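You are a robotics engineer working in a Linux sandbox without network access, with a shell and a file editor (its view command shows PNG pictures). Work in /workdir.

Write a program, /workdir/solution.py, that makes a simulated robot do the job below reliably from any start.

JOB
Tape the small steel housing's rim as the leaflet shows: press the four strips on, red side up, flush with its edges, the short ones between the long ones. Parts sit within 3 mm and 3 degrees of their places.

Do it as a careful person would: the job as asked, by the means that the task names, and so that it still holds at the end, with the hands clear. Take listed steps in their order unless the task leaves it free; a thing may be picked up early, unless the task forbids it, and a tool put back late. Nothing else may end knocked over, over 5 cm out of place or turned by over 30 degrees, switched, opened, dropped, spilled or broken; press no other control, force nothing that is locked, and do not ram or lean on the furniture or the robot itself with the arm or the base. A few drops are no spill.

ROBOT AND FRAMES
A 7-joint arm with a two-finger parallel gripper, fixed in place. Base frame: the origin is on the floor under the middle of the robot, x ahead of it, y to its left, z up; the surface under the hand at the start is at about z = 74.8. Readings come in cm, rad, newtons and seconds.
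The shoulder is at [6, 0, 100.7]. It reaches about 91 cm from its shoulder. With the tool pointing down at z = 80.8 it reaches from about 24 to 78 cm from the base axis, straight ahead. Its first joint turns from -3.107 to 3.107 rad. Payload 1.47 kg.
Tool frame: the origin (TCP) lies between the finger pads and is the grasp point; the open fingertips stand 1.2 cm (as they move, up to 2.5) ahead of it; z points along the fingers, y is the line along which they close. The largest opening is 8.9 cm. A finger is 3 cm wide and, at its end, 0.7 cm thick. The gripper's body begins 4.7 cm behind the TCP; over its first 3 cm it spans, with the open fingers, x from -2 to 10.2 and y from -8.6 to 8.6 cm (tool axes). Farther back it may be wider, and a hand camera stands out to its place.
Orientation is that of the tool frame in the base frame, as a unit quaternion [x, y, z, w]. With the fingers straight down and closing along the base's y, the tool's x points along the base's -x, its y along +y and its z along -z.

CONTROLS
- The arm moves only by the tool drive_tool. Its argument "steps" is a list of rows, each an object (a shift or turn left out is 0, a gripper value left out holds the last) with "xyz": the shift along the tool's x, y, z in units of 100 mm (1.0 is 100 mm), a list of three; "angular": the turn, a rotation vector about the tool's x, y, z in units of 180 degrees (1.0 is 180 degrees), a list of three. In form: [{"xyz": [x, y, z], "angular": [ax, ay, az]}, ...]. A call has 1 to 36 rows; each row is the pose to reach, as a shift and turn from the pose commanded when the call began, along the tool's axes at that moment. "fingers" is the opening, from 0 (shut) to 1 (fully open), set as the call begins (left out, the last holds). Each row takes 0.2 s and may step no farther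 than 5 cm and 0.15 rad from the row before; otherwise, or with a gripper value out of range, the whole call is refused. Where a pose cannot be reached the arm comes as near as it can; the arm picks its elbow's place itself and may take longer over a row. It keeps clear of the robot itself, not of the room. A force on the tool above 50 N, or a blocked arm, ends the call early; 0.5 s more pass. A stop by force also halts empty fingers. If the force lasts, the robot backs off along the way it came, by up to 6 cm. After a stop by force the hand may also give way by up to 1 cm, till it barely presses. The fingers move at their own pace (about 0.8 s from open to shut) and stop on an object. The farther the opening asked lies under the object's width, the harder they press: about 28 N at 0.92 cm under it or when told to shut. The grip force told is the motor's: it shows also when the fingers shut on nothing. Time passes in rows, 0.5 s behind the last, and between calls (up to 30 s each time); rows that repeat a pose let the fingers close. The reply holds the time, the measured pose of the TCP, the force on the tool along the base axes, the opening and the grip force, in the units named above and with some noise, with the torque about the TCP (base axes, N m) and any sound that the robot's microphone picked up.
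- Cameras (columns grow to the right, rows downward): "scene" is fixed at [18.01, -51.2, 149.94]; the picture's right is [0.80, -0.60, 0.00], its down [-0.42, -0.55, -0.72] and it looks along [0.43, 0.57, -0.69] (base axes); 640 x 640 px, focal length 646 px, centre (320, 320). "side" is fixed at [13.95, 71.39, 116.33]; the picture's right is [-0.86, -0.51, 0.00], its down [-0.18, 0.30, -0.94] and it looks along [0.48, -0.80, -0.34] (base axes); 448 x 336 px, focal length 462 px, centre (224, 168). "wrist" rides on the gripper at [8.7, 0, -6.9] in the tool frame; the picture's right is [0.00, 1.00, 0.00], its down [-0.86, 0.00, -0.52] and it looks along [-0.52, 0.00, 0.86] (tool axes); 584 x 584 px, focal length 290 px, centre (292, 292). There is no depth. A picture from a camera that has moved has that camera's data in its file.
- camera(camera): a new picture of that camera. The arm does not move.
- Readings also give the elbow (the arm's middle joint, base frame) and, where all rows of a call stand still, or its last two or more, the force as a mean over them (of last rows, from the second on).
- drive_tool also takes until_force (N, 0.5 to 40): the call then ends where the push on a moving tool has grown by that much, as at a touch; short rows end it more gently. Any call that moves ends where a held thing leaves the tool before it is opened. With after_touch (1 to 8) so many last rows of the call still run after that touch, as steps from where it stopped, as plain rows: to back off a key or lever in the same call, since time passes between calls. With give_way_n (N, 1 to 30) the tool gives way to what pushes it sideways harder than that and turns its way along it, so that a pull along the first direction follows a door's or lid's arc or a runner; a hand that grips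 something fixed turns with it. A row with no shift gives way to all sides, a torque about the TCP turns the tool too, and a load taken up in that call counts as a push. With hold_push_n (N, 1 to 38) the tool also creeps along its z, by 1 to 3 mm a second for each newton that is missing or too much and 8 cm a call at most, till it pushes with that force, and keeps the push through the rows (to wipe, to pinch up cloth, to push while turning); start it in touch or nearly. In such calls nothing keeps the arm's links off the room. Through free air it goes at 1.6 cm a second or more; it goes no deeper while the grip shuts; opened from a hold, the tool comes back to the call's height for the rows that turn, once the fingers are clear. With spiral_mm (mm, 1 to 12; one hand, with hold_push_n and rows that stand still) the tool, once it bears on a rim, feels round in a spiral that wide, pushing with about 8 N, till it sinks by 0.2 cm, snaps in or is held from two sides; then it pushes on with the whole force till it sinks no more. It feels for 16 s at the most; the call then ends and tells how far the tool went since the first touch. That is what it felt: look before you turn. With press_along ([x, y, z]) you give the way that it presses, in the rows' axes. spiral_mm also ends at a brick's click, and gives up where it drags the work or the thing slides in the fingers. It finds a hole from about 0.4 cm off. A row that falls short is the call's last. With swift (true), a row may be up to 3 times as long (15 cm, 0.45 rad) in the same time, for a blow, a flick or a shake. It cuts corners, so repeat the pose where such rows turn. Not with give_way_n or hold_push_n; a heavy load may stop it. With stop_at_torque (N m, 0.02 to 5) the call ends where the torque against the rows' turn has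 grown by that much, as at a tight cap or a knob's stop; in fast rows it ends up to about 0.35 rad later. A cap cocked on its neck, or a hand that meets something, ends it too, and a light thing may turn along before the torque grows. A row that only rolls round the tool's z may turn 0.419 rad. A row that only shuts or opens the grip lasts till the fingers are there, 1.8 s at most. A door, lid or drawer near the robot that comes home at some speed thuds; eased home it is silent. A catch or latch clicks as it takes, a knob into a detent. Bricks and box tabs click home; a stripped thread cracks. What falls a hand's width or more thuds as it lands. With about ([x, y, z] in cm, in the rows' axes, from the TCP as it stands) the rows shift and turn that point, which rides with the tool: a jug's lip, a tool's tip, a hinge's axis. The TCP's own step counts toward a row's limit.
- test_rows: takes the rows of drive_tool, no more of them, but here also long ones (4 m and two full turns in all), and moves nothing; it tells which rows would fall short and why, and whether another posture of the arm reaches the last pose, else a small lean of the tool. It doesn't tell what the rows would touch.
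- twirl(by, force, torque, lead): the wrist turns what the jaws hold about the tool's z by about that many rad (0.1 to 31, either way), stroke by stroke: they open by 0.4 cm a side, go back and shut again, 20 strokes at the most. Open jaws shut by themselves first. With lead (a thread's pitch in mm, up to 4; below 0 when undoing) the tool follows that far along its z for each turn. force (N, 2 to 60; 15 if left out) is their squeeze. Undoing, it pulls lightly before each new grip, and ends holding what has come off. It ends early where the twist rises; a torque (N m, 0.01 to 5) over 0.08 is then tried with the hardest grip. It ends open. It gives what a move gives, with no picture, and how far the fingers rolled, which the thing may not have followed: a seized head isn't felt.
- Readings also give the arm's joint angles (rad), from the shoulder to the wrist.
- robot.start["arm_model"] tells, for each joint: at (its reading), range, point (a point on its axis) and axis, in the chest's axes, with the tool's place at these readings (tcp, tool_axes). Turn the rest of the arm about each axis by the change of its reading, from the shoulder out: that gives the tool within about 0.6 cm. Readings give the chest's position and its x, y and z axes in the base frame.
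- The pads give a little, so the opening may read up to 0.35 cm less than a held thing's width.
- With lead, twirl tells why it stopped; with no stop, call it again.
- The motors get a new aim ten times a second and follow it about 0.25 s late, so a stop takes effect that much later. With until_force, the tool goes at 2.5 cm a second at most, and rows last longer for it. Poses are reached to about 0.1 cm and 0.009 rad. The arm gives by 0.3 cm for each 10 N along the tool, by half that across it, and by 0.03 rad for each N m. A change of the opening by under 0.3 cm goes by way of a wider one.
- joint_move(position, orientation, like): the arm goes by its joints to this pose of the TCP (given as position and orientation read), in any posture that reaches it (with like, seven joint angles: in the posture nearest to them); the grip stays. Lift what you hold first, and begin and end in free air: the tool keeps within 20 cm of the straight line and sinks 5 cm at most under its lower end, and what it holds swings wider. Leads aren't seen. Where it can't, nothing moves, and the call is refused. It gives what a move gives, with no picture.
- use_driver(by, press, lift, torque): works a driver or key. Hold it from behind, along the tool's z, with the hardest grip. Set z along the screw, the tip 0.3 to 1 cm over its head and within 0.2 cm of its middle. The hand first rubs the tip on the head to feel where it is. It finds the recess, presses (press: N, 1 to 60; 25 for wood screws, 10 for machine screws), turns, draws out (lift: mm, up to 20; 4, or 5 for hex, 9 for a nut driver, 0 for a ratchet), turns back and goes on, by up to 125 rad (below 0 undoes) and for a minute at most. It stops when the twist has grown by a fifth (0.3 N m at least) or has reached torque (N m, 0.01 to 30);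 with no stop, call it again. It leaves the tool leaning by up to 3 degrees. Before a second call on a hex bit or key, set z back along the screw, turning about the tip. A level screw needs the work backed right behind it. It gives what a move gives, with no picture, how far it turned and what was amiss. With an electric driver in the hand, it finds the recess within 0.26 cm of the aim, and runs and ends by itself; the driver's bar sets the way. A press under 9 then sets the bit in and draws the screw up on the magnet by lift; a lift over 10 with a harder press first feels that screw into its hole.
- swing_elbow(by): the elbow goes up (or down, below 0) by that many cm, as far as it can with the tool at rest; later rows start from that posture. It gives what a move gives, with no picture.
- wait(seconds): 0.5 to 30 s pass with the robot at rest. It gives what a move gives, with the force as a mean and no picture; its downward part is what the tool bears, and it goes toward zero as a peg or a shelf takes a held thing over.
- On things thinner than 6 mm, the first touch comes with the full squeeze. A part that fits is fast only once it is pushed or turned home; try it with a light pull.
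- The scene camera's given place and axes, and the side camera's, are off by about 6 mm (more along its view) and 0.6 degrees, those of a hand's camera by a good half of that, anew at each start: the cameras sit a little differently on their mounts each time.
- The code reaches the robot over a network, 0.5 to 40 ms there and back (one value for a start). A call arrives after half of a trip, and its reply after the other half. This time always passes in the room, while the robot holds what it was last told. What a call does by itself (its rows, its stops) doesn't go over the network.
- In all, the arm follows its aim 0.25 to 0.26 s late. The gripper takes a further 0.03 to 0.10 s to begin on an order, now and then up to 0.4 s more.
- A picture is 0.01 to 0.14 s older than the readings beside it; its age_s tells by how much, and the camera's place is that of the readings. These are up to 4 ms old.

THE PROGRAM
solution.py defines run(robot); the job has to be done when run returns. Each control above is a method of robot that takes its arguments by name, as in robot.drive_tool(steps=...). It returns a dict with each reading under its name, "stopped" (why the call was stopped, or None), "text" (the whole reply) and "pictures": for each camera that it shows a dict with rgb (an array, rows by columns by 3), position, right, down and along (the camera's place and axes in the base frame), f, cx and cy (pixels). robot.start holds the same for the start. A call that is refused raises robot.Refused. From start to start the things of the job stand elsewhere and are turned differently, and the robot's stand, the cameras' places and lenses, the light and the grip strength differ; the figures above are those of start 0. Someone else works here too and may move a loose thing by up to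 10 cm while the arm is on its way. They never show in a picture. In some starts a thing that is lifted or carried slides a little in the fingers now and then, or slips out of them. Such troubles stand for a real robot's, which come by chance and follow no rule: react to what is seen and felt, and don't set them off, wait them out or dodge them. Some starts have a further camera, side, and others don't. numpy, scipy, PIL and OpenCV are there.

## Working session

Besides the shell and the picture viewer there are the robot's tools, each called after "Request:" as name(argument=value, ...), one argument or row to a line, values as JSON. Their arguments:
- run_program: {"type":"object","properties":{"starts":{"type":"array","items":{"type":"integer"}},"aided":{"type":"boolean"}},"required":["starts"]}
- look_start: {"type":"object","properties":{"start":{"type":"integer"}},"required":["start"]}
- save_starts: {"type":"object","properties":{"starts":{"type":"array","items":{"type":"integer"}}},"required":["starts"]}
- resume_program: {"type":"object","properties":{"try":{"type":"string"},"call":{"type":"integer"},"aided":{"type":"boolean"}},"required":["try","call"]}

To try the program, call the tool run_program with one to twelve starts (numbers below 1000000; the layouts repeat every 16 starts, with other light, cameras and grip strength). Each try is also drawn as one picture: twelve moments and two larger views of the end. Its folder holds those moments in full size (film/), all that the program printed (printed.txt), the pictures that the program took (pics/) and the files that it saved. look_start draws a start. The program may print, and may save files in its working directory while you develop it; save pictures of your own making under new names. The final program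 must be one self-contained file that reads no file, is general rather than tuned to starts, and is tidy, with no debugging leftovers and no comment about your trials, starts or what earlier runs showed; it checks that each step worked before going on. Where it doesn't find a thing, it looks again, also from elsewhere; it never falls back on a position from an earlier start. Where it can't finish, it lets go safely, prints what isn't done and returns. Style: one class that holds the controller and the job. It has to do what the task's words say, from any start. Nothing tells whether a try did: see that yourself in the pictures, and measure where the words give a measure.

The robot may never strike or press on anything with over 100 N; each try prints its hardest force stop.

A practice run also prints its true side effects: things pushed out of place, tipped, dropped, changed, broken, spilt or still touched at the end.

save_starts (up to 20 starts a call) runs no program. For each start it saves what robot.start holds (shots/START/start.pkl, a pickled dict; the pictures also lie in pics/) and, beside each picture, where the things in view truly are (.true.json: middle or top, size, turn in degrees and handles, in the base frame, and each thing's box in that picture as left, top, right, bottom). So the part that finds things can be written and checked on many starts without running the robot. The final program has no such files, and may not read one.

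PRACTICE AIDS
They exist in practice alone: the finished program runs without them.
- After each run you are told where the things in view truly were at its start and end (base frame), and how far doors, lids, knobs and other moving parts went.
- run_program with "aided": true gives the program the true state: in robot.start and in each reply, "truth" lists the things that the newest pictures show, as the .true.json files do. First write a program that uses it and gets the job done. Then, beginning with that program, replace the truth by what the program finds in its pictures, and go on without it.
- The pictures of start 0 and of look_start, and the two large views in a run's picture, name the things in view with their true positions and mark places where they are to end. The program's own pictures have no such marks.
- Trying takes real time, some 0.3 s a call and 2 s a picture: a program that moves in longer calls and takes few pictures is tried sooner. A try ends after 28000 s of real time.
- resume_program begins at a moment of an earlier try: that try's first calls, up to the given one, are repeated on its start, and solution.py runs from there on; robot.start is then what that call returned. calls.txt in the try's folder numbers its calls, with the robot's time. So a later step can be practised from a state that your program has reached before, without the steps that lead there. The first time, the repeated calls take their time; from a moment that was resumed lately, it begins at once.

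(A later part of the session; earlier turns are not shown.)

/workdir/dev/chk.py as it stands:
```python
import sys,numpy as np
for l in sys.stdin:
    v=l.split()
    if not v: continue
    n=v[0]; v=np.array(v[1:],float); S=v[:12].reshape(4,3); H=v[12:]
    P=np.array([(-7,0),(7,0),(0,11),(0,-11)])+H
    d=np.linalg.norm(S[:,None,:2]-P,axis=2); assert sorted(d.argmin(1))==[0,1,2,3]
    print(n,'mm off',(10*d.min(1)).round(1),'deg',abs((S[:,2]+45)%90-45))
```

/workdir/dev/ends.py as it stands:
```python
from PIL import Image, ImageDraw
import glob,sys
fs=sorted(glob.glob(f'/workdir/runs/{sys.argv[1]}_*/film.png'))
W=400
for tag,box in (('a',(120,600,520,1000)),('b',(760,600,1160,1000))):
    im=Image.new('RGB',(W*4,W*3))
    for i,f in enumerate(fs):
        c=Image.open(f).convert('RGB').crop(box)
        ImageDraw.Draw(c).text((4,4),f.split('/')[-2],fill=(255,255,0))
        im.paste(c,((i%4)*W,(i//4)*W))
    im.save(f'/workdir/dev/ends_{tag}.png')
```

View /workdir/dev/ends_a.png

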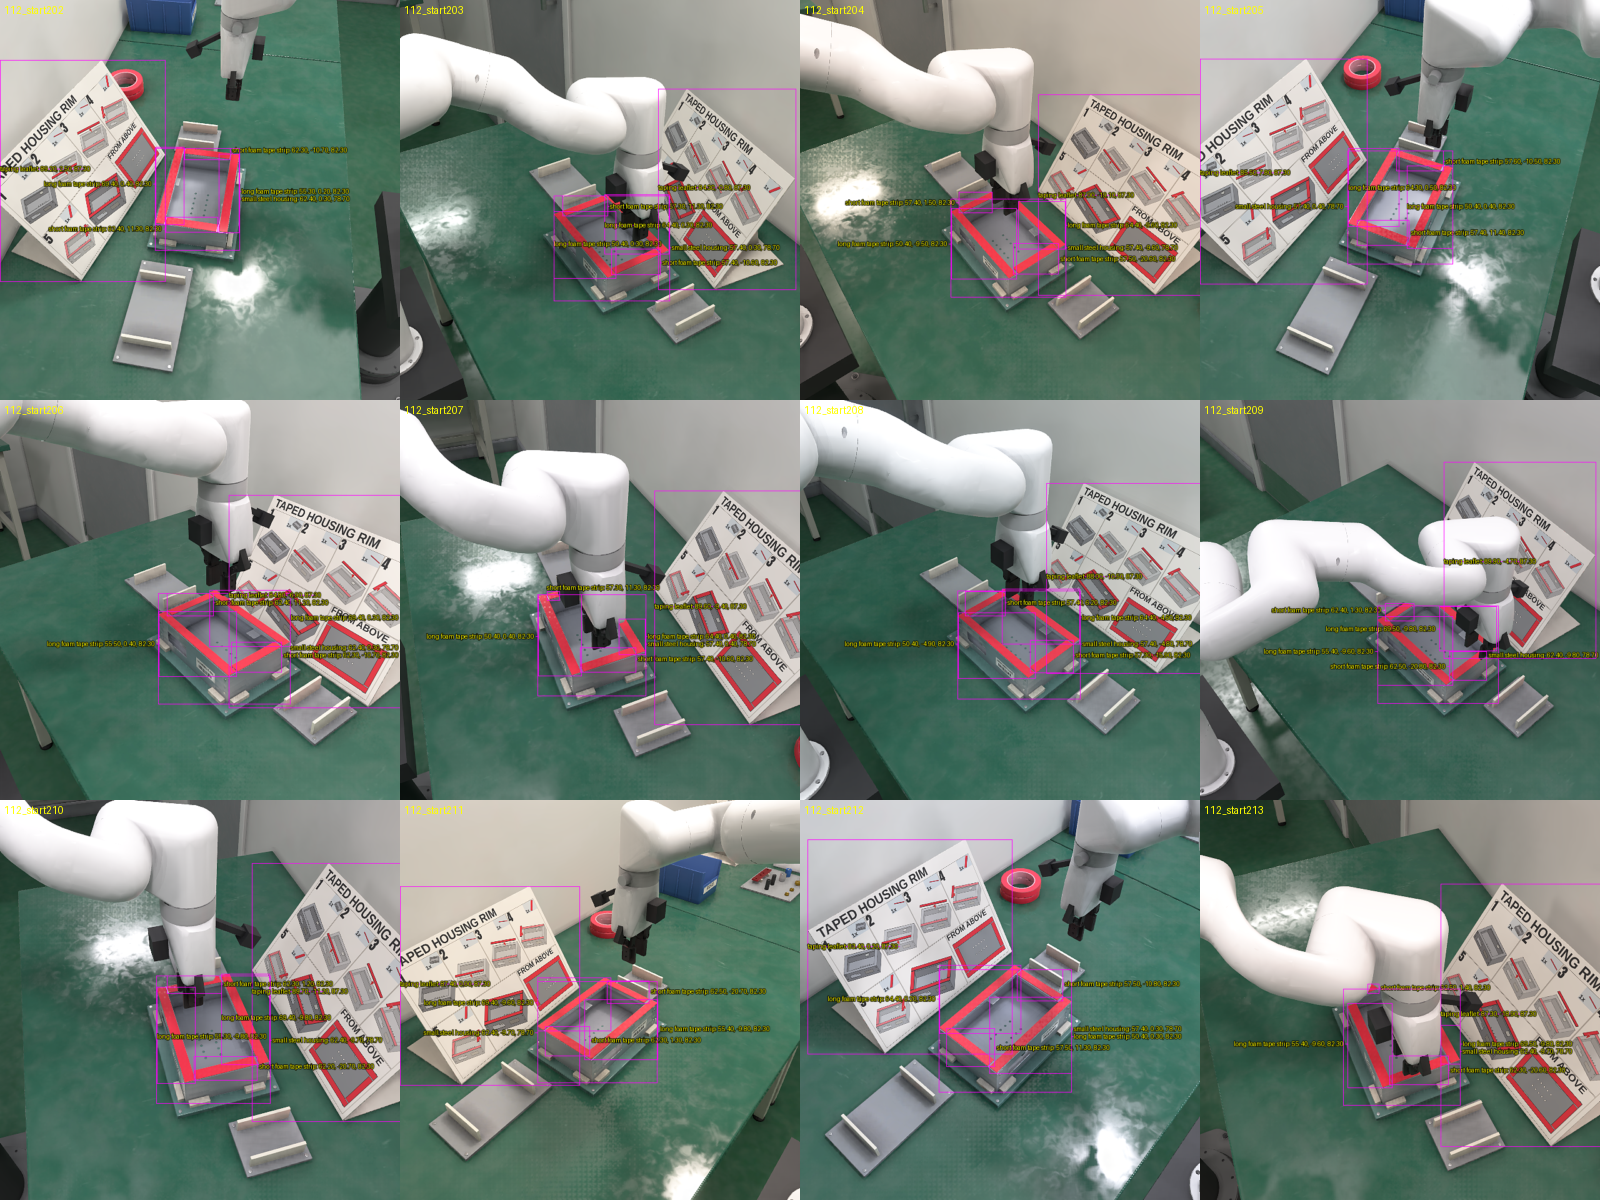

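View /workdir/dev/ends_b.png

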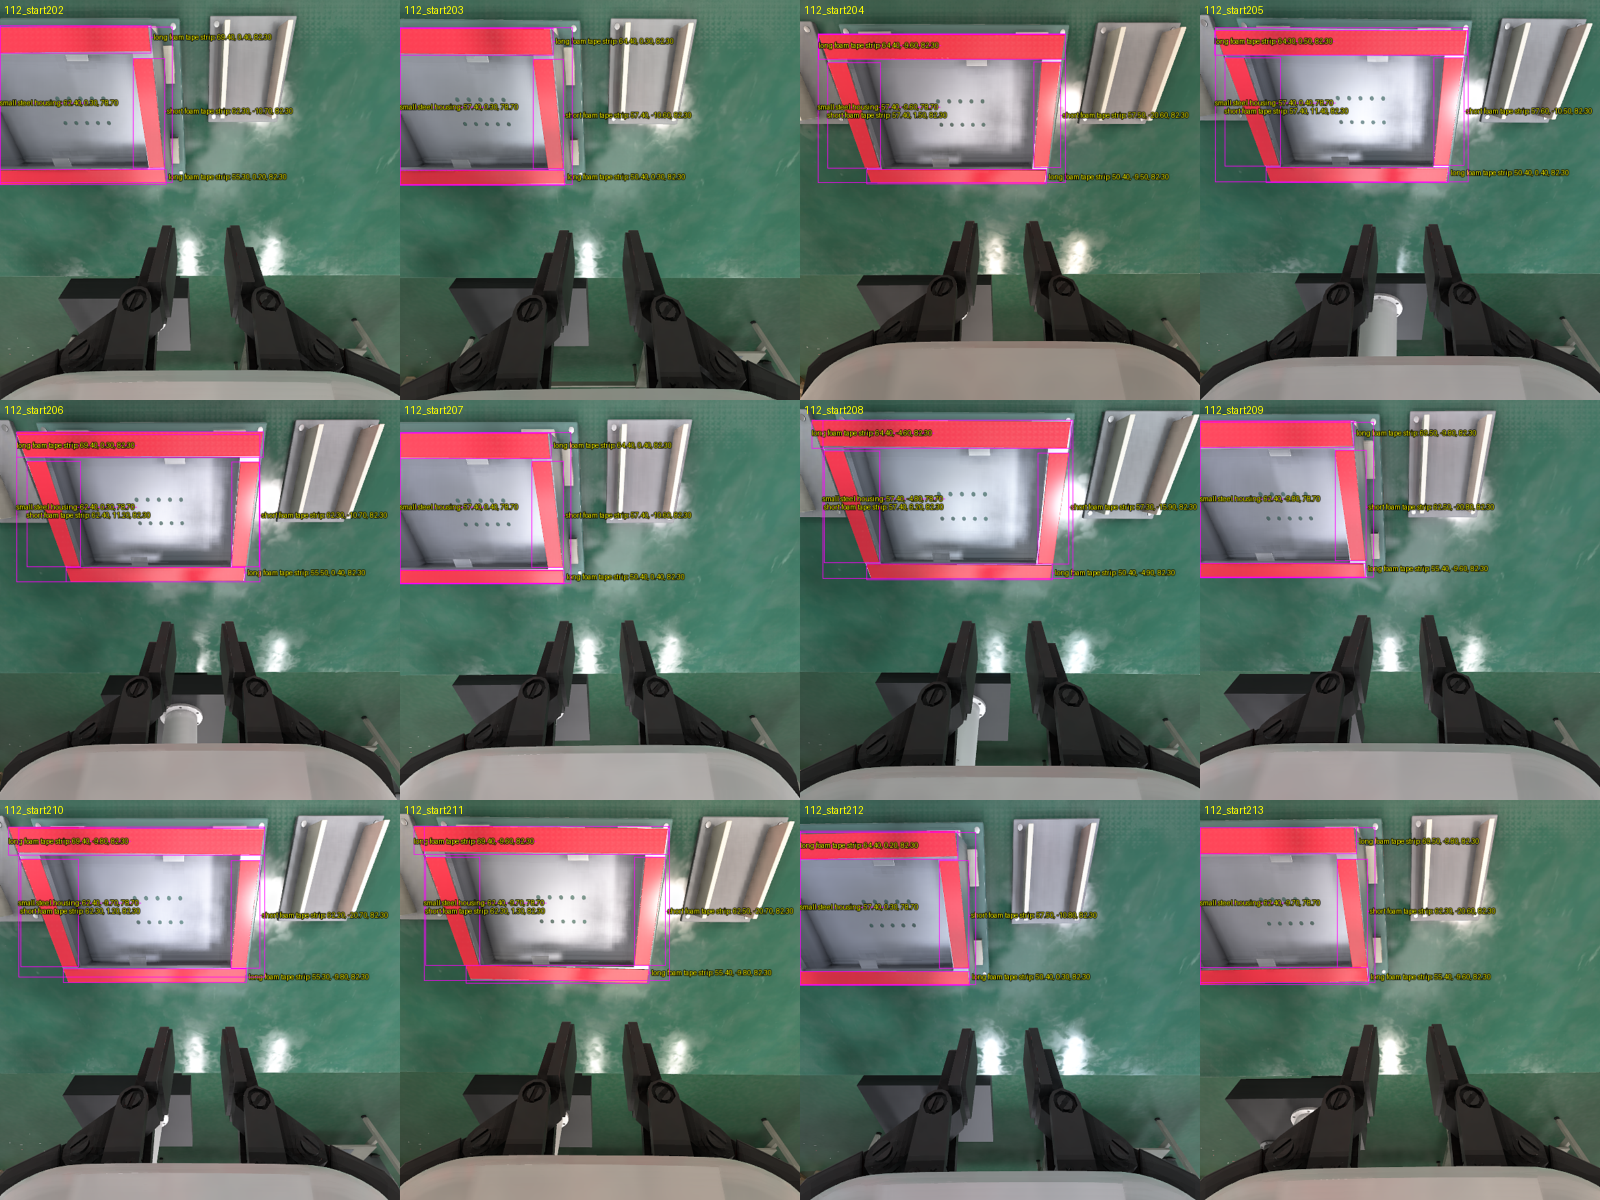

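Request:
run_program(
  starts=[214,215,216,217,218,219,220,221,222,223,224,225],
  aided=false,
)

```text
start 214: the program ran to its end; ended at 397 s after 307 calls; force stops 0; side effects: none; picture: runs/113_start214/film.png
truly, at the start (base frame, cm): long foam tape strip middle [58.9, 20.1, 77.7], turned -90.0 degrees; long foam tape strip middle [64.9, 18.5, 77.7], turned -90.0 degrees; short foam tape strip middle [58.8, -32.5, 78.1], turned -91.0 degrees; short foam tape strip middle [64.8, -32.9, 78.1], turned -89.0 degrees
truly, at the end (base frame, cm): long foam tape strip middle [50.4, -9.7, 82.3], turned -90.0 degrees; long foam tape strip middle [64.5, -9.7, 82.3], turned -90.0 degrees; short foam tape strip middle [57.4, 1.5, 82.3], turned 180.0 degrees; short foam tape strip middle [57.4, -20.7, 82.3], turned 0.0 degrees; small steel housing middle [57.4, -9.6, 78.7], turned -90.0 degrees; taping leaflet middle [84.1, 0.8, 87.3], turned -84.0 degrees
all four strips are on

start 215: the program ran to its end; ended at 1129 s after 604 calls; force stops 0; side effects: none; picture: runs/113_start215/film.png
truly, at the start (base frame, cm): long foam tape strip middle [58.9, 20.1, 77.7], turned -90.0 degrees; long foam tape strip middle [64.9, 18.5, 77.7], turned -90.0 degrees; short foam tape strip middle [58.8, -32.5, 78.1], turned -91.0 degrees; short foam tape strip middle [64.8, -32.9, 78.1], turned -88.0 degrees; small steel housing middle [57.3, -9.7, 78.7], turned -90.0 degrees
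truly, at the end (base frame, cm): long foam tape strip middle [64.4, -9.7, 82.3], turned 90.0 degrees; long foam tape strip middle [50.4, -9.5, 82.3], turned -89.0 degrees; short foam tape strip middle [57.5, 1.3, 82.3], turned 0.0 degrees; short foam tape strip middle [57.4, -20.8, 82.3], turned 0.0 degrees; small steel housing middle [57.4, -9.7, 78.7], turned -90.0 degrees; taping leaflet middle [89.0, -17.2, 87.3], turned -93.0 degrees
near long strip: the strip slipped out of the fingers; trying again
far long strip: the fingers did not catch the strip; trying again
far long strip: the strip slipped out of the fingers; trying again
far long strip: the strip slipped out of the fingers; trying again
far long strip: the strip slipped out of the fingers; trying again
far long strip: the strip slipped out of the fingers; trying again
all four strips are on

start 216: the program ran to its end; ended at 412 s after 315 calls; force stops 0; side effects: none; picture: runs/113_start216/film.png
truly, at the start (base frame, cm): long foam tape strip middle [58.9, 30.1, 77.7], turned -90.0 degrees; long foam tape strip middle [64.9, 28.5, 77.7], turned -90.0 degrees; short foam tape strip middle [58.8, -22.5, 78.1], turned -91.0 degrees; short foam tape strip middle [64.8, -22.9, 78.1], turned -88.0 degrees; small steel housing middle [57.3, 0.3, 78.7], turned -90.0 degrees
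truly, at the end (base frame, cm): long foam tape strip middle [50.5, 0.3, 82.3], turned -90.0 degrees; long foam tape strip middle [64.4, 0.2, 82.3], turned -90.0 degrees; short foam tape strip middle [57.4, 11.3, 82.3], turned 180.0 degrees; short foam tape strip middle [57.4, -10.7, 82.3], turned 0.0 degrees; small steel housing middle [57.4, 0.2, 78.7], turned -90.0 degrees; taping leaflet middle [87.4, -4.7, 87.3], turned -91.0 degrees
all four strips are on

start 217: the program ran to its end; ended at 661 s after 449 calls; force stops 0; side effects: none; picture: runs/113_start217/film.png
truly, at the start (base frame, cm): long foam tape strip middle [63.9, 15.1, 77.7], turned -90.0 degrees; long foam tape strip middle [69.9, 13.5, 77.7], turned -90.0 degrees; short foam tape strip middle [63.8, -37.5, 78.1], turned -91.0 degrees; short foam tape strip middle [69.8, -37.9, 78.1], turned -88.0 degrees
truly, at the end (base frame, cm): long foam tape strip middle [55.4, -14.6, 82.3], turned -90.0 degrees; long foam tape strip middle [69.4, -14.6, 82.3], turned -90.0 degrees; short foam tape strip middle [62.4, -3.6, 82.3], turned 180.0 degrees; short foam tape strip middle [62.5, -25.6, 82.3], turned 0.0 degrees; small steel housing middle [62.4, -14.6, 78.7], turned -90.0 degrees; taping leaflet middle [88.2, -12.0, 87.3], turned -101.0 degrees
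left short strip: the strip slipped out of the fingers; trying again
left short strip: the strip slipped out of the fingers; trying again
left short strip: the strip slipped out of the fingers; trying again
left short strip: the strip slipped out of the fingers; trying again
left short strip: the strip slipped out of the fingers; trying again
right short strip: the hand did not get to where it was sent; trying again
all four strips are on

start 218: the program ran to its end; ended at 684 s after 436 calls; force stops 0; side effects: none; picture: runs/113_start218/film.png
truly, at the start (base frame, cm): long foam tape strip middle [63.9, 30.1, 77.7], turned -90.0 degrees; long foam tape strip middle [69.9, 28.5, 77.7], turned -90.0 degrees; short foam tape strip middle [63.8, -22.5, 78.1], turned -91.0 degrees; short foam tape strip middle [69.8, -22.9, 78.1], turned -88.0 degrees
truly, at the end (base frame, cm): long foam tape strip middle [55.4, 0.4, 82.3], turned -90.0 degrees; long foam tape strip middle [69.4, 0.4, 82.3], turned -90.0 degrees; short foam tape strip middle [62.4, 11.4, 82.3], turned 179.0 degrees; short foam tape strip middle [62.4, -10.5, 82.3], turned -180.0 degrees; small steel housing middle [62.4, 0.4, 78.7], turned -90.0 degrees; taping leaflet middle [89.2, 2.5, 87.3], turned -103.0 degrees
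near long strip: the strip slipped out of the fingers; trying again
near long strip: it is not flush with the rim; laying it again
near long strip: the strip slipped out of the fingers; trying again
left short strip: the strip slipped out of the fingers; trying again
all four strips are on

start 219: the program ran to its end; ended at 402 s after 306 calls; force stops 0; side effects: none; picture: runs/113_start219/film.png
truly, at the start (base frame, cm): long foam tape strip middle [58.9, 30.1, 77.7], turned -90.0 degrees; long foam tape strip middle [64.9, 28.5, 77.7], turned -90.0 degrees; short foam tape strip middle [58.8, -22.5, 78.1], turned -91.0 degrees; short foam tape strip middle [64.8, -22.9, 78.1], turned -89.0 degrees
truly, at the end (base frame, cm): long foam tape strip middle [50.4, 0.2, 82.3], turned -90.0 degrees; long foam tape strip middle [64.5, 0.3, 82.3], turned -90.0 degrees; short foam tape strip middle [57.4, 11.3, 82.3], turned 180.0 degrees; short foam tape strip middle [57.3, -10.7, 82.3], turned 0.0 degrees; small steel housing middle [57.4, 0.3, 78.7], turned -90.0 degrees; taping leaflet middle [84.3, -0.8, 87.3], turned -97.0 degrees
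all four strips are on

start 220: the program ran to its end; ended at 529 s after 373 calls; force stops 0; side effects: none; picture: runs/113_start220/film.png
truly, at the start (base frame, cm): long foam tape strip middle [58.9, 20.1, 77.7], turned -90.0 degrees; long foam tape strip middle [64.9, 18.5, 77.7], turned -90.0 degrees; short foam tape strip middle [58.8, -32.5, 78.1], turned -91.0 degrees; short foam tape strip middle [64.8, -32.9, 78.1], turned -88.0 degrees; small steel housing middle [57.3, -9.7, 78.7], turned -90.0 degrees
truly, at the end (base frame, cm): long foam tape strip middle [50.4, -9.6, 82.3], turned -90.0 degrees; long foam tape strip middle [64.4, -9.7, 82.3], turned -90.0 degrees; short foam tape strip middle [57.5, 1.4, 82.3], turned 180.0 degrees; short foam tape strip middle [57.4, -20.6, 82.3], turned -180.0 degrees; small steel housing middle [57.4, -9.6, 78.7], turned -90.0 degrees; taping leaflet middle [87.0, -19.1, 87.3], turned -90.0 degrees
left short strip: the strip slipped out of the fingers; trying again
left short strip: the strip slipped out of the fingers; trying again
left short strip: the strip slipped out of the fingers; trying again
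all four strips are on

start 221: the program ran to its end; ended at 407 s after 309 calls; force stops 0; side effects: none; picture: runs/113_start221/film.png
truly, at the start (base frame, cm): long foam tape strip middle [58.9, 30.1, 77.7], turned -90.0 degrees; long foam tape strip middle [64.9, 28.5, 77.7], turned -90.0 degrees; short foam tape strip middle [58.8, -22.5, 78.1], turned -91.0 degrees; short foam tape strip middle [64.8, -22.9, 78.1], turned -88.0 degrees; small steel housing middle [57.3, 0.3, 78.7], turned -90.0 degrees
truly, at the end (base frame, cm): long foam tape strip middle [50.3, 0.3, 82.3], turned -90.0 degrees; long foam tape strip middle [64.4, 0.4, 82.3], turned -90.0 degrees; short foam tape strip middle [57.5, 11.3, 82.3], turned -180.0 degrees; short foam tape strip middle [57.4, -10.7, 82.3], turned 0.0 degrees; small steel housing middle [57.4, 0.3, 78.7], turned -90.0 degrees; taping leaflet middle [85.5, 7.8, 87.3], turned -99.0 degrees
all four strips are on

start 222: the program ran to its end; ended at 405 s after 302 calls; force stops 0; side effects: none; picture: runs/113_start222/film.png
truly, at the start (base frame, cm): long foam tape strip middle [63.9, 30.1, 77.7], turned -90.0 degrees; long foam tape strip middle [69.9, 28.5, 77.7], turned -90.0 degrees; short foam tape strip middle [63.8, -22.5, 78.1], turned -91.0 degrees; short foam tape strip middle [69.8, -22.9, 78.1], turned -88.0 degrees; small steel housing middle [62.3, 0.3, 78.7], turned -90.0 degrees
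truly, at the end (base frame, cm): long foam tape strip middle [55.4, 0.2, 82.3], turned -90.0 degrees; long foam tape strip middle [69.3, 0.2, 82.3], turned -90.0 degrees; short foam tape strip middle [62.3, 11.4, 82.3], turned 180.0 degrees; short foam tape strip middle [62.4, -10.7, 82.3], turned 1.0 degrees; small steel housing middle [62.4, 0.3, 78.7], turned -90.0 degrees; taping leaflet middle [84.8, -6.9, 87.3], turned -89.0 degrees
all four strips are on

start 223: the program ran to its end; ended at 458 s after 331 calls; force stops 0; side effects: none; picture: runs/113_start223/film.png
truly, at the start (base frame, cm): long foam tape strip middle [58.9, 30.1, 77.7], turned -90.0 degrees; long foam tape strip middle [64.9, 28.5, 77.7], turned -90.0 degrees; short foam tape strip middle [58.8, -22.5, 78.1], turned -91.0 degrees; short foam tape strip middle [64.8, -22.9, 78.1], turned -88.0 degrees; small steel housing middle [57.3, 0.3, 78.7], turned -90.0 degrees
truly, at the end (base frame, cm): long foam tape strip middle [50.4, 0.4, 82.3], turned -90.0 degrees; long foam tape strip middle [64.4, 0.3, 82.3], turned -90.0 degrees; short foam tape strip middle [57.5, 11.3, 82.3], turned -180.0 degrees; short foam tape strip middle [57.4, -10.7, 82.3], turned 0.0 degrees; small steel housing middle [57.4, 0.3, 78.7], turned -90.0 degrees; taping leaflet middle [89.6, -9.4, 87.3], turned -91.0 degrees
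near long strip: the strip slipped out of the fingers; trying again
all four strips are on

start 224: the program ran to its end; ended at 1052 s after 602 calls; force stops 0; side effects: none; picture: runs/113_start224/film.png
truly, at the start (base frame, cm): long foam tape strip middle [58.9, 25.1, 77.7], turned -90.0 degrees; long foam tape strip middle [64.9, 23.5, 77.7], turned -90.0 degrees; short foam tape strip middle [58.8, -27.5, 78.1], turned -91.0 degrees; short foam tape strip middle [64.8, -27.9, 78.1], turned -88.0 degrees; small steel housing middle [57.3, -4.7, 78.7], turned -90.0 degrees; taping leaflet middle [88.0, -10.5, 87.3], turned -93.0 degrees
truly, at the end (base frame, cm): long foam tape strip middle [50.5, -4.9, 82.3], turned -90.0 degrees; long foam tape strip middle [64.4, -4.6, 82.3], turned -90.0 degrees; short foam tape strip middle [57.4, -15.8, 82.3], turned -180.0 degrees; short foam tape strip middle [57.4, 6.2, 82.3], turned 180.0 degrees; small steel housing middle [57.4, -4.8, 78.7], turned -90.0 degrees; taping leaflet middle [88.0, -10.5, 87.3], turned -93.0 degrees
near long strip: the strip slipped out of the fingers; trying again
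near long strip: the strip slipped out of the fingers; trying again
near long strip: the strip slipped out of the fingers; trying again
near long strip: the strip slipped out of the fingers; trying again
near long strip: it is not flush with the rim; laying it again
far long strip: it is not flush with the rim; laying it again
far long strip: the hand met something on its way; trying again
all four strips are on

start 225: the program ran to its end; ended at 401 s after 307 calls; force stops 0; side effects: none; picture: runs/113_start225/film.png
truly, at the start (base frame, cm): long foam tape strip middle [63.9, 20.1, 77.7], turned -90.0 degrees; long foam tape strip middle [69.9, 18.5, 77.7], turned -90.0 degrees; short foam tape strip middle [63.8, -32.5, 78.1], turned -91.0 degrees; short foam tape strip middle [69.8, -32.9, 78.1], turned -88.0 degrees; small steel housing middle [62.3, -9.7, 78.7], turned -90.0 degrees
truly, at the end (base frame, cm): long foam tape strip middle [55.3, -9.8, 82.3], turned -90.0 degrees; long foam tape strip middle [69.3, -9.6, 82.3], turned -90.0 degrees; short foam tape strip middle [62.2, 1.3, 82.3], turned -180.0 degrees; short foam tape strip middle [62.4, -20.7, 82.3], turned 1.0 degrees; small steel housing middle [62.3, -9.7, 78.7], turned -90.0 degrees; taping leaflet middle [89.9, -4.7, 87.3], turned -97.0 degrees
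all four strips are on
```

```bash
cd /workdir && python3 dev/chk.py <<'E'
214 50.4 -9.7 -90 64.5 -9.7 -90 57.4 1.5 180 57.4 -20.7 0 57.4 -9.6
215 64.4 -9.7 90 50.4 -9.5 -89 57.5 1.3 0 57.4 -20.8 0 57.4 -9.7
216 50.5 0.3 -90 64.4 0.2 -90 57.4 11.3 180 57.4 -10.7 0 57.4 0.2
217 55.4 -14.6 -90 69.4 -14.6 -90 62.4 -3.6 180 62.5 -25.6 0 62.4 -14.6
218 55.4 0.4 -90 69.4 0.4 -90 62.4 11.4 179 62.4 -10.5 -180 62.4 0.4
219 50.4 0.2 -90 64.5 0.3 -90 57.4 11.3 180 57.3 -10.7 0 57.4 0.3
220 50.4 -9.6 -90 64.4 -9.7 -90 57.5 1.4 180 57.4 -20.6 -180 57.4 -9.6
221 50.3 0.3 -90 64.4 0.4 -90 57.5 11.3 -180 57.4 -10.7 0 57.4 0.3
222 55.4 0.2 -90 69.3 0.2 -90 62.3 11.4 180 62.4 -10.7 1 62.4 0.3
223 50.4 0.4 -90 64.4 0.3 -90 57.5 11.3 -180 57.4 -10.7 0 57.4 0.3
224 50.5 -4.9 -90 64.4 -4.6 -90 57.4 -15.8 -180 57.4 6.2 180 57.4 -4.8
225 55.3 -9.8 -90 69.3 -9.6 -90 62.2 1.3 -180 62.4 -20.7 1 62.3 -9.7
E
cat runs/11[23]_*/printed.txt | cut -d: -f2 | sort | uniq -c; echo slips in $(grep -l slipped runs/11[23]_*/printed.txt | wc -l) relays in $(grep -l "not flush" runs/11[23]_*/printed.txt | wc -l); python3 dev/ends.py 113; md5sum solution.py dev/final.py runs/113_start225/solution.py; grep -n -E "open\(|pickle|truth|import " solution.py
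```

```text
214 mm off [1.  1.4 1.  1. ] deg [0. 0. 0. 0.]
215 mm off [0. 2. 1. 1.] deg [0. 1. 0. 0.]
216 mm off [1.4 0.  1.  1. ] deg [0. 0. 0. 0.]
217 mm off [0. 0. 0. 1.] deg [0. 0. 0. 0.]
218 mm off [0. 0. 0. 1.] deg [0. 0. 1. 0.]
219 mm off [1. 1. 0. 1.] deg [0. 0. 0. 0.]
220 mm off [0. 1. 1. 0.] deg [0. 0. 0. 0.]
221 mm off [1. 1. 1. 0.] deg [0. 0. 0. 0.]
222 mm off [1.  1.4 1.4 0. ] deg [0. 0. 0. 1.]
223 mm off [1. 0. 1. 0.] deg [0. 0. 0. 0.]
224 mm off [1.4 2.  0.  0. ] deg [0. 0. 0. 0.]
225 mm off [1. 1. 1. 1.] deg [0. 0. 0. 1.]
     13  it is not flush with the rim; laying it again
      1  the fingers did not catch the strip; trying again
      1  the hand did not get to where it was sent; trying again
      1  the hand met something on its way; trying again
     31  the strip slipped out of the fingers; trying again
     24 all four strips are on
slips in 11 relays in 8
ef7e395b6961af13f3c4b34b8bfac4e9  solution.py
ef7e395b6961af13f3c4b34b8bfac4e9  dev/final.py
ef7e395b6961af13f3c4b34b8bfac4e9  runs/113_start225/solution.py
7:from types import SimpleNamespace
9:import cv2
10:import numpy as np
11:from scipy.ndimage import map_coordinates
12:from scipy.optimize import least_squares
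13:from scipy.spatial.transform import Rotation
```

View /workdir/dev/ends_a.png

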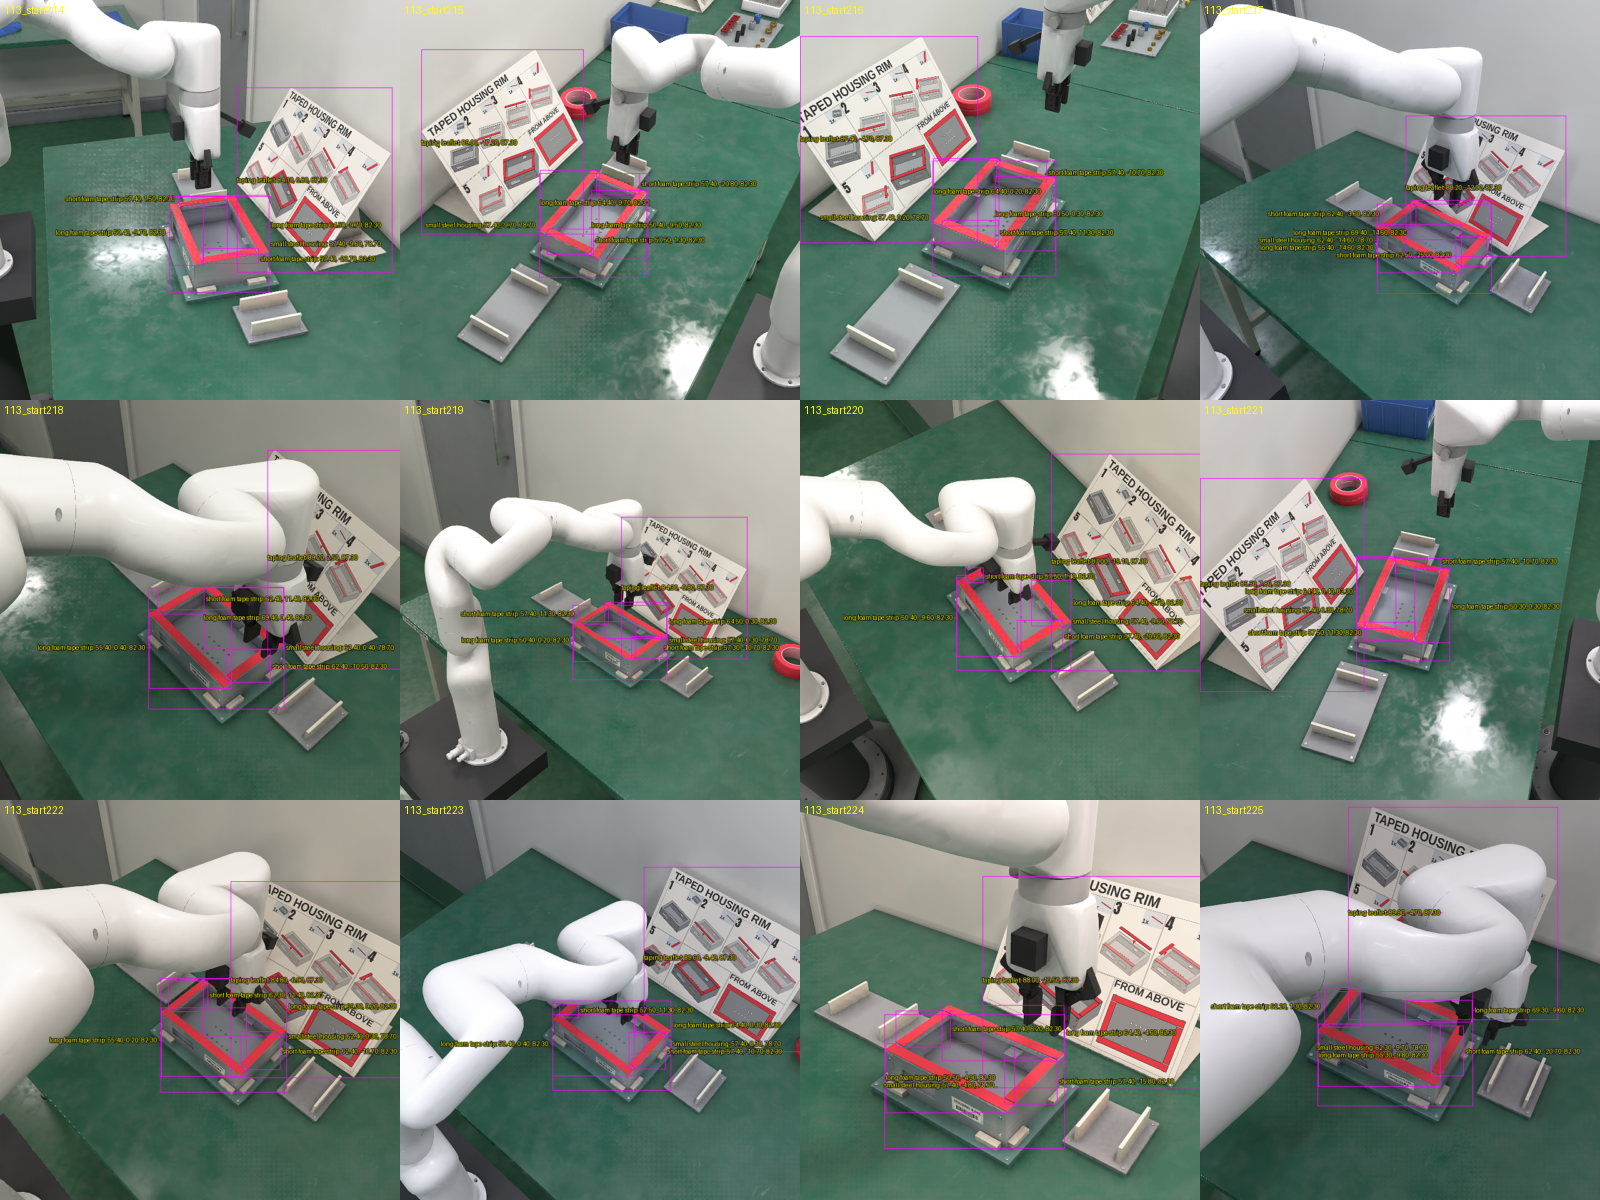

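View /workdir/runs/113_start224/film.png

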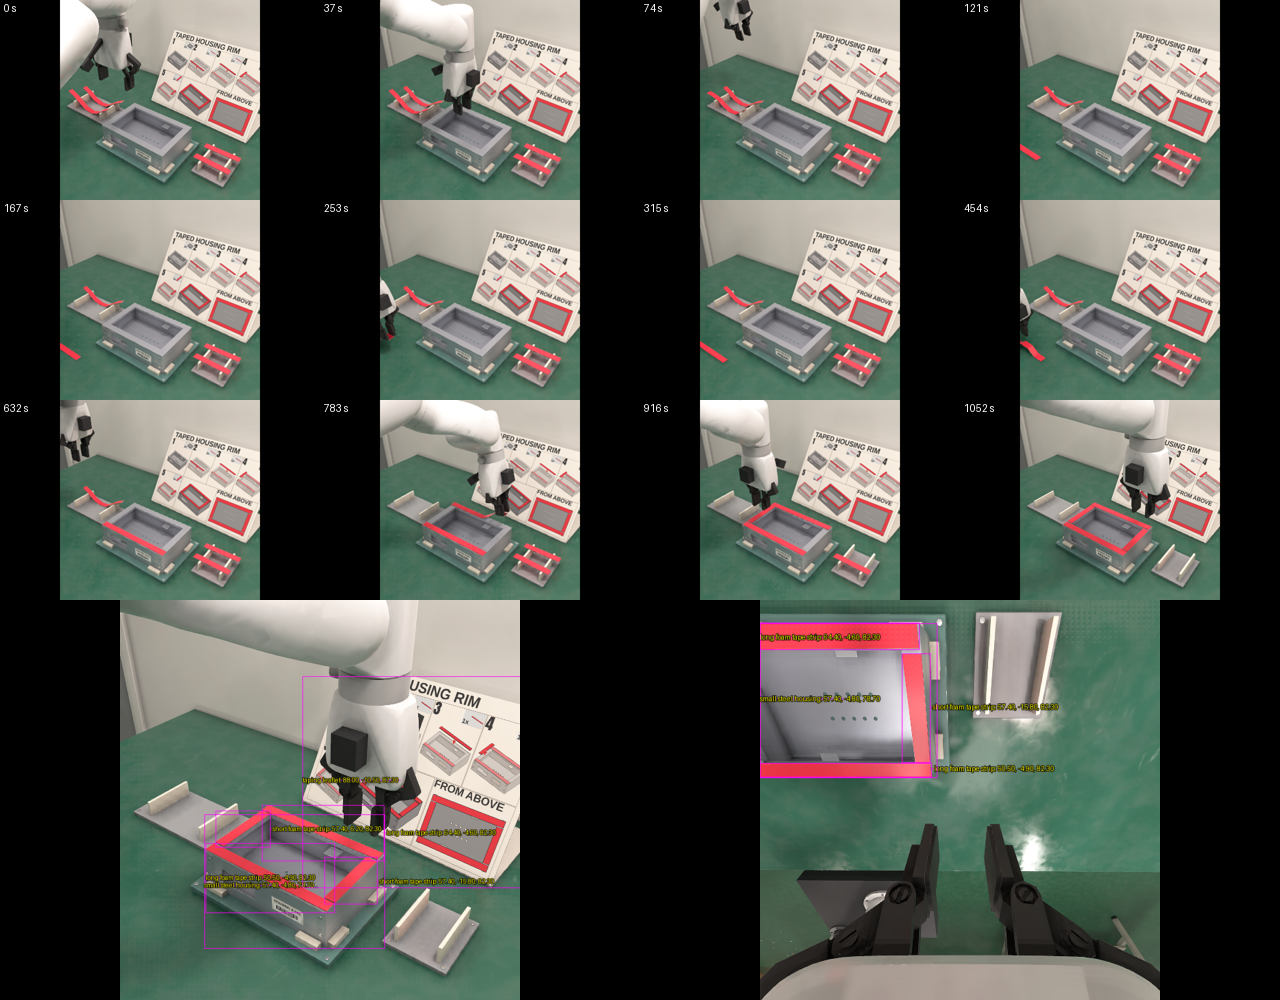

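View /workdir/runs/113_start217/film.png

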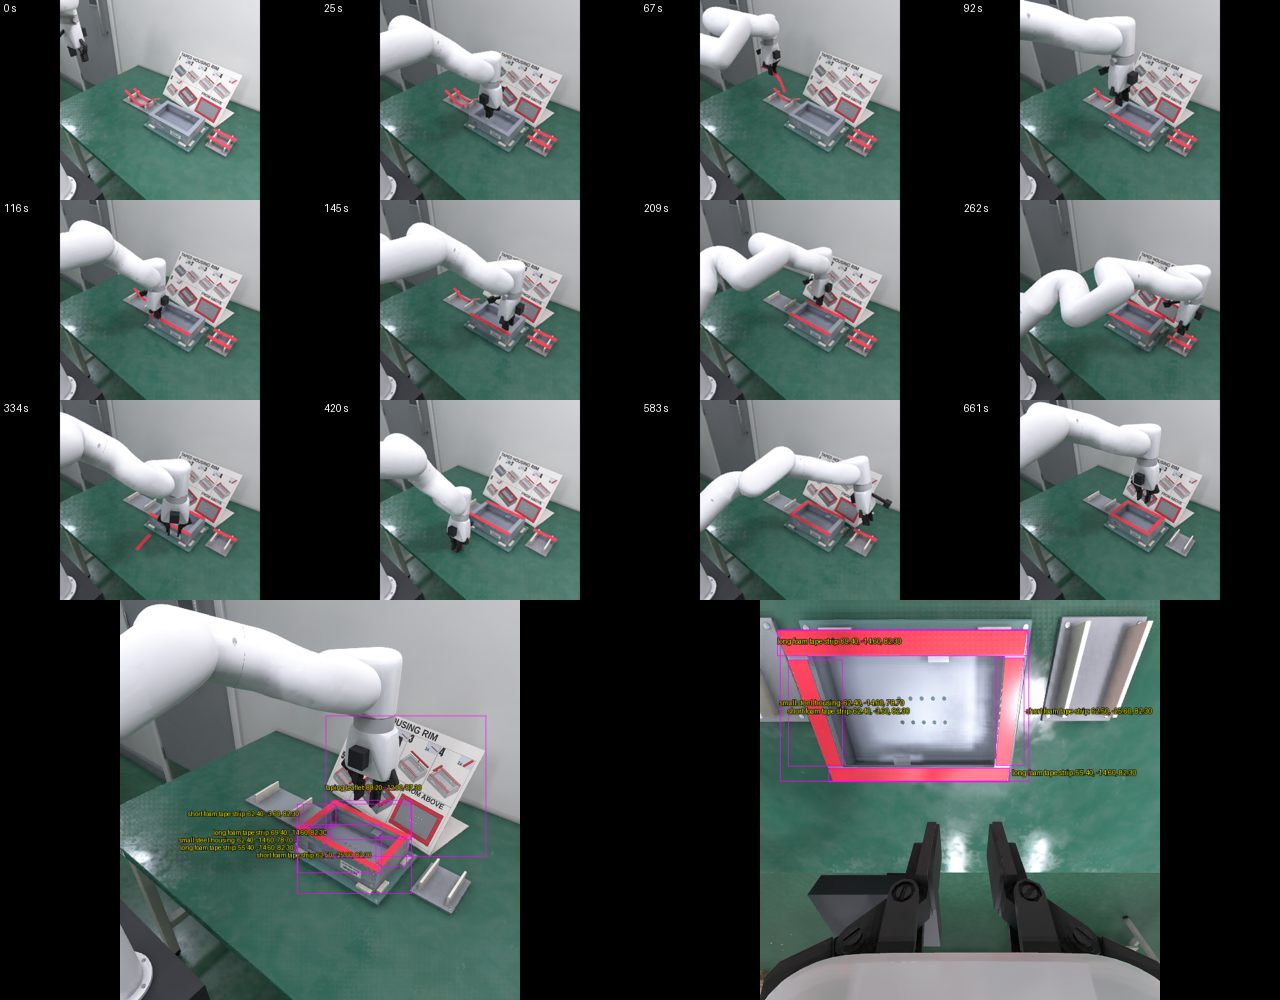

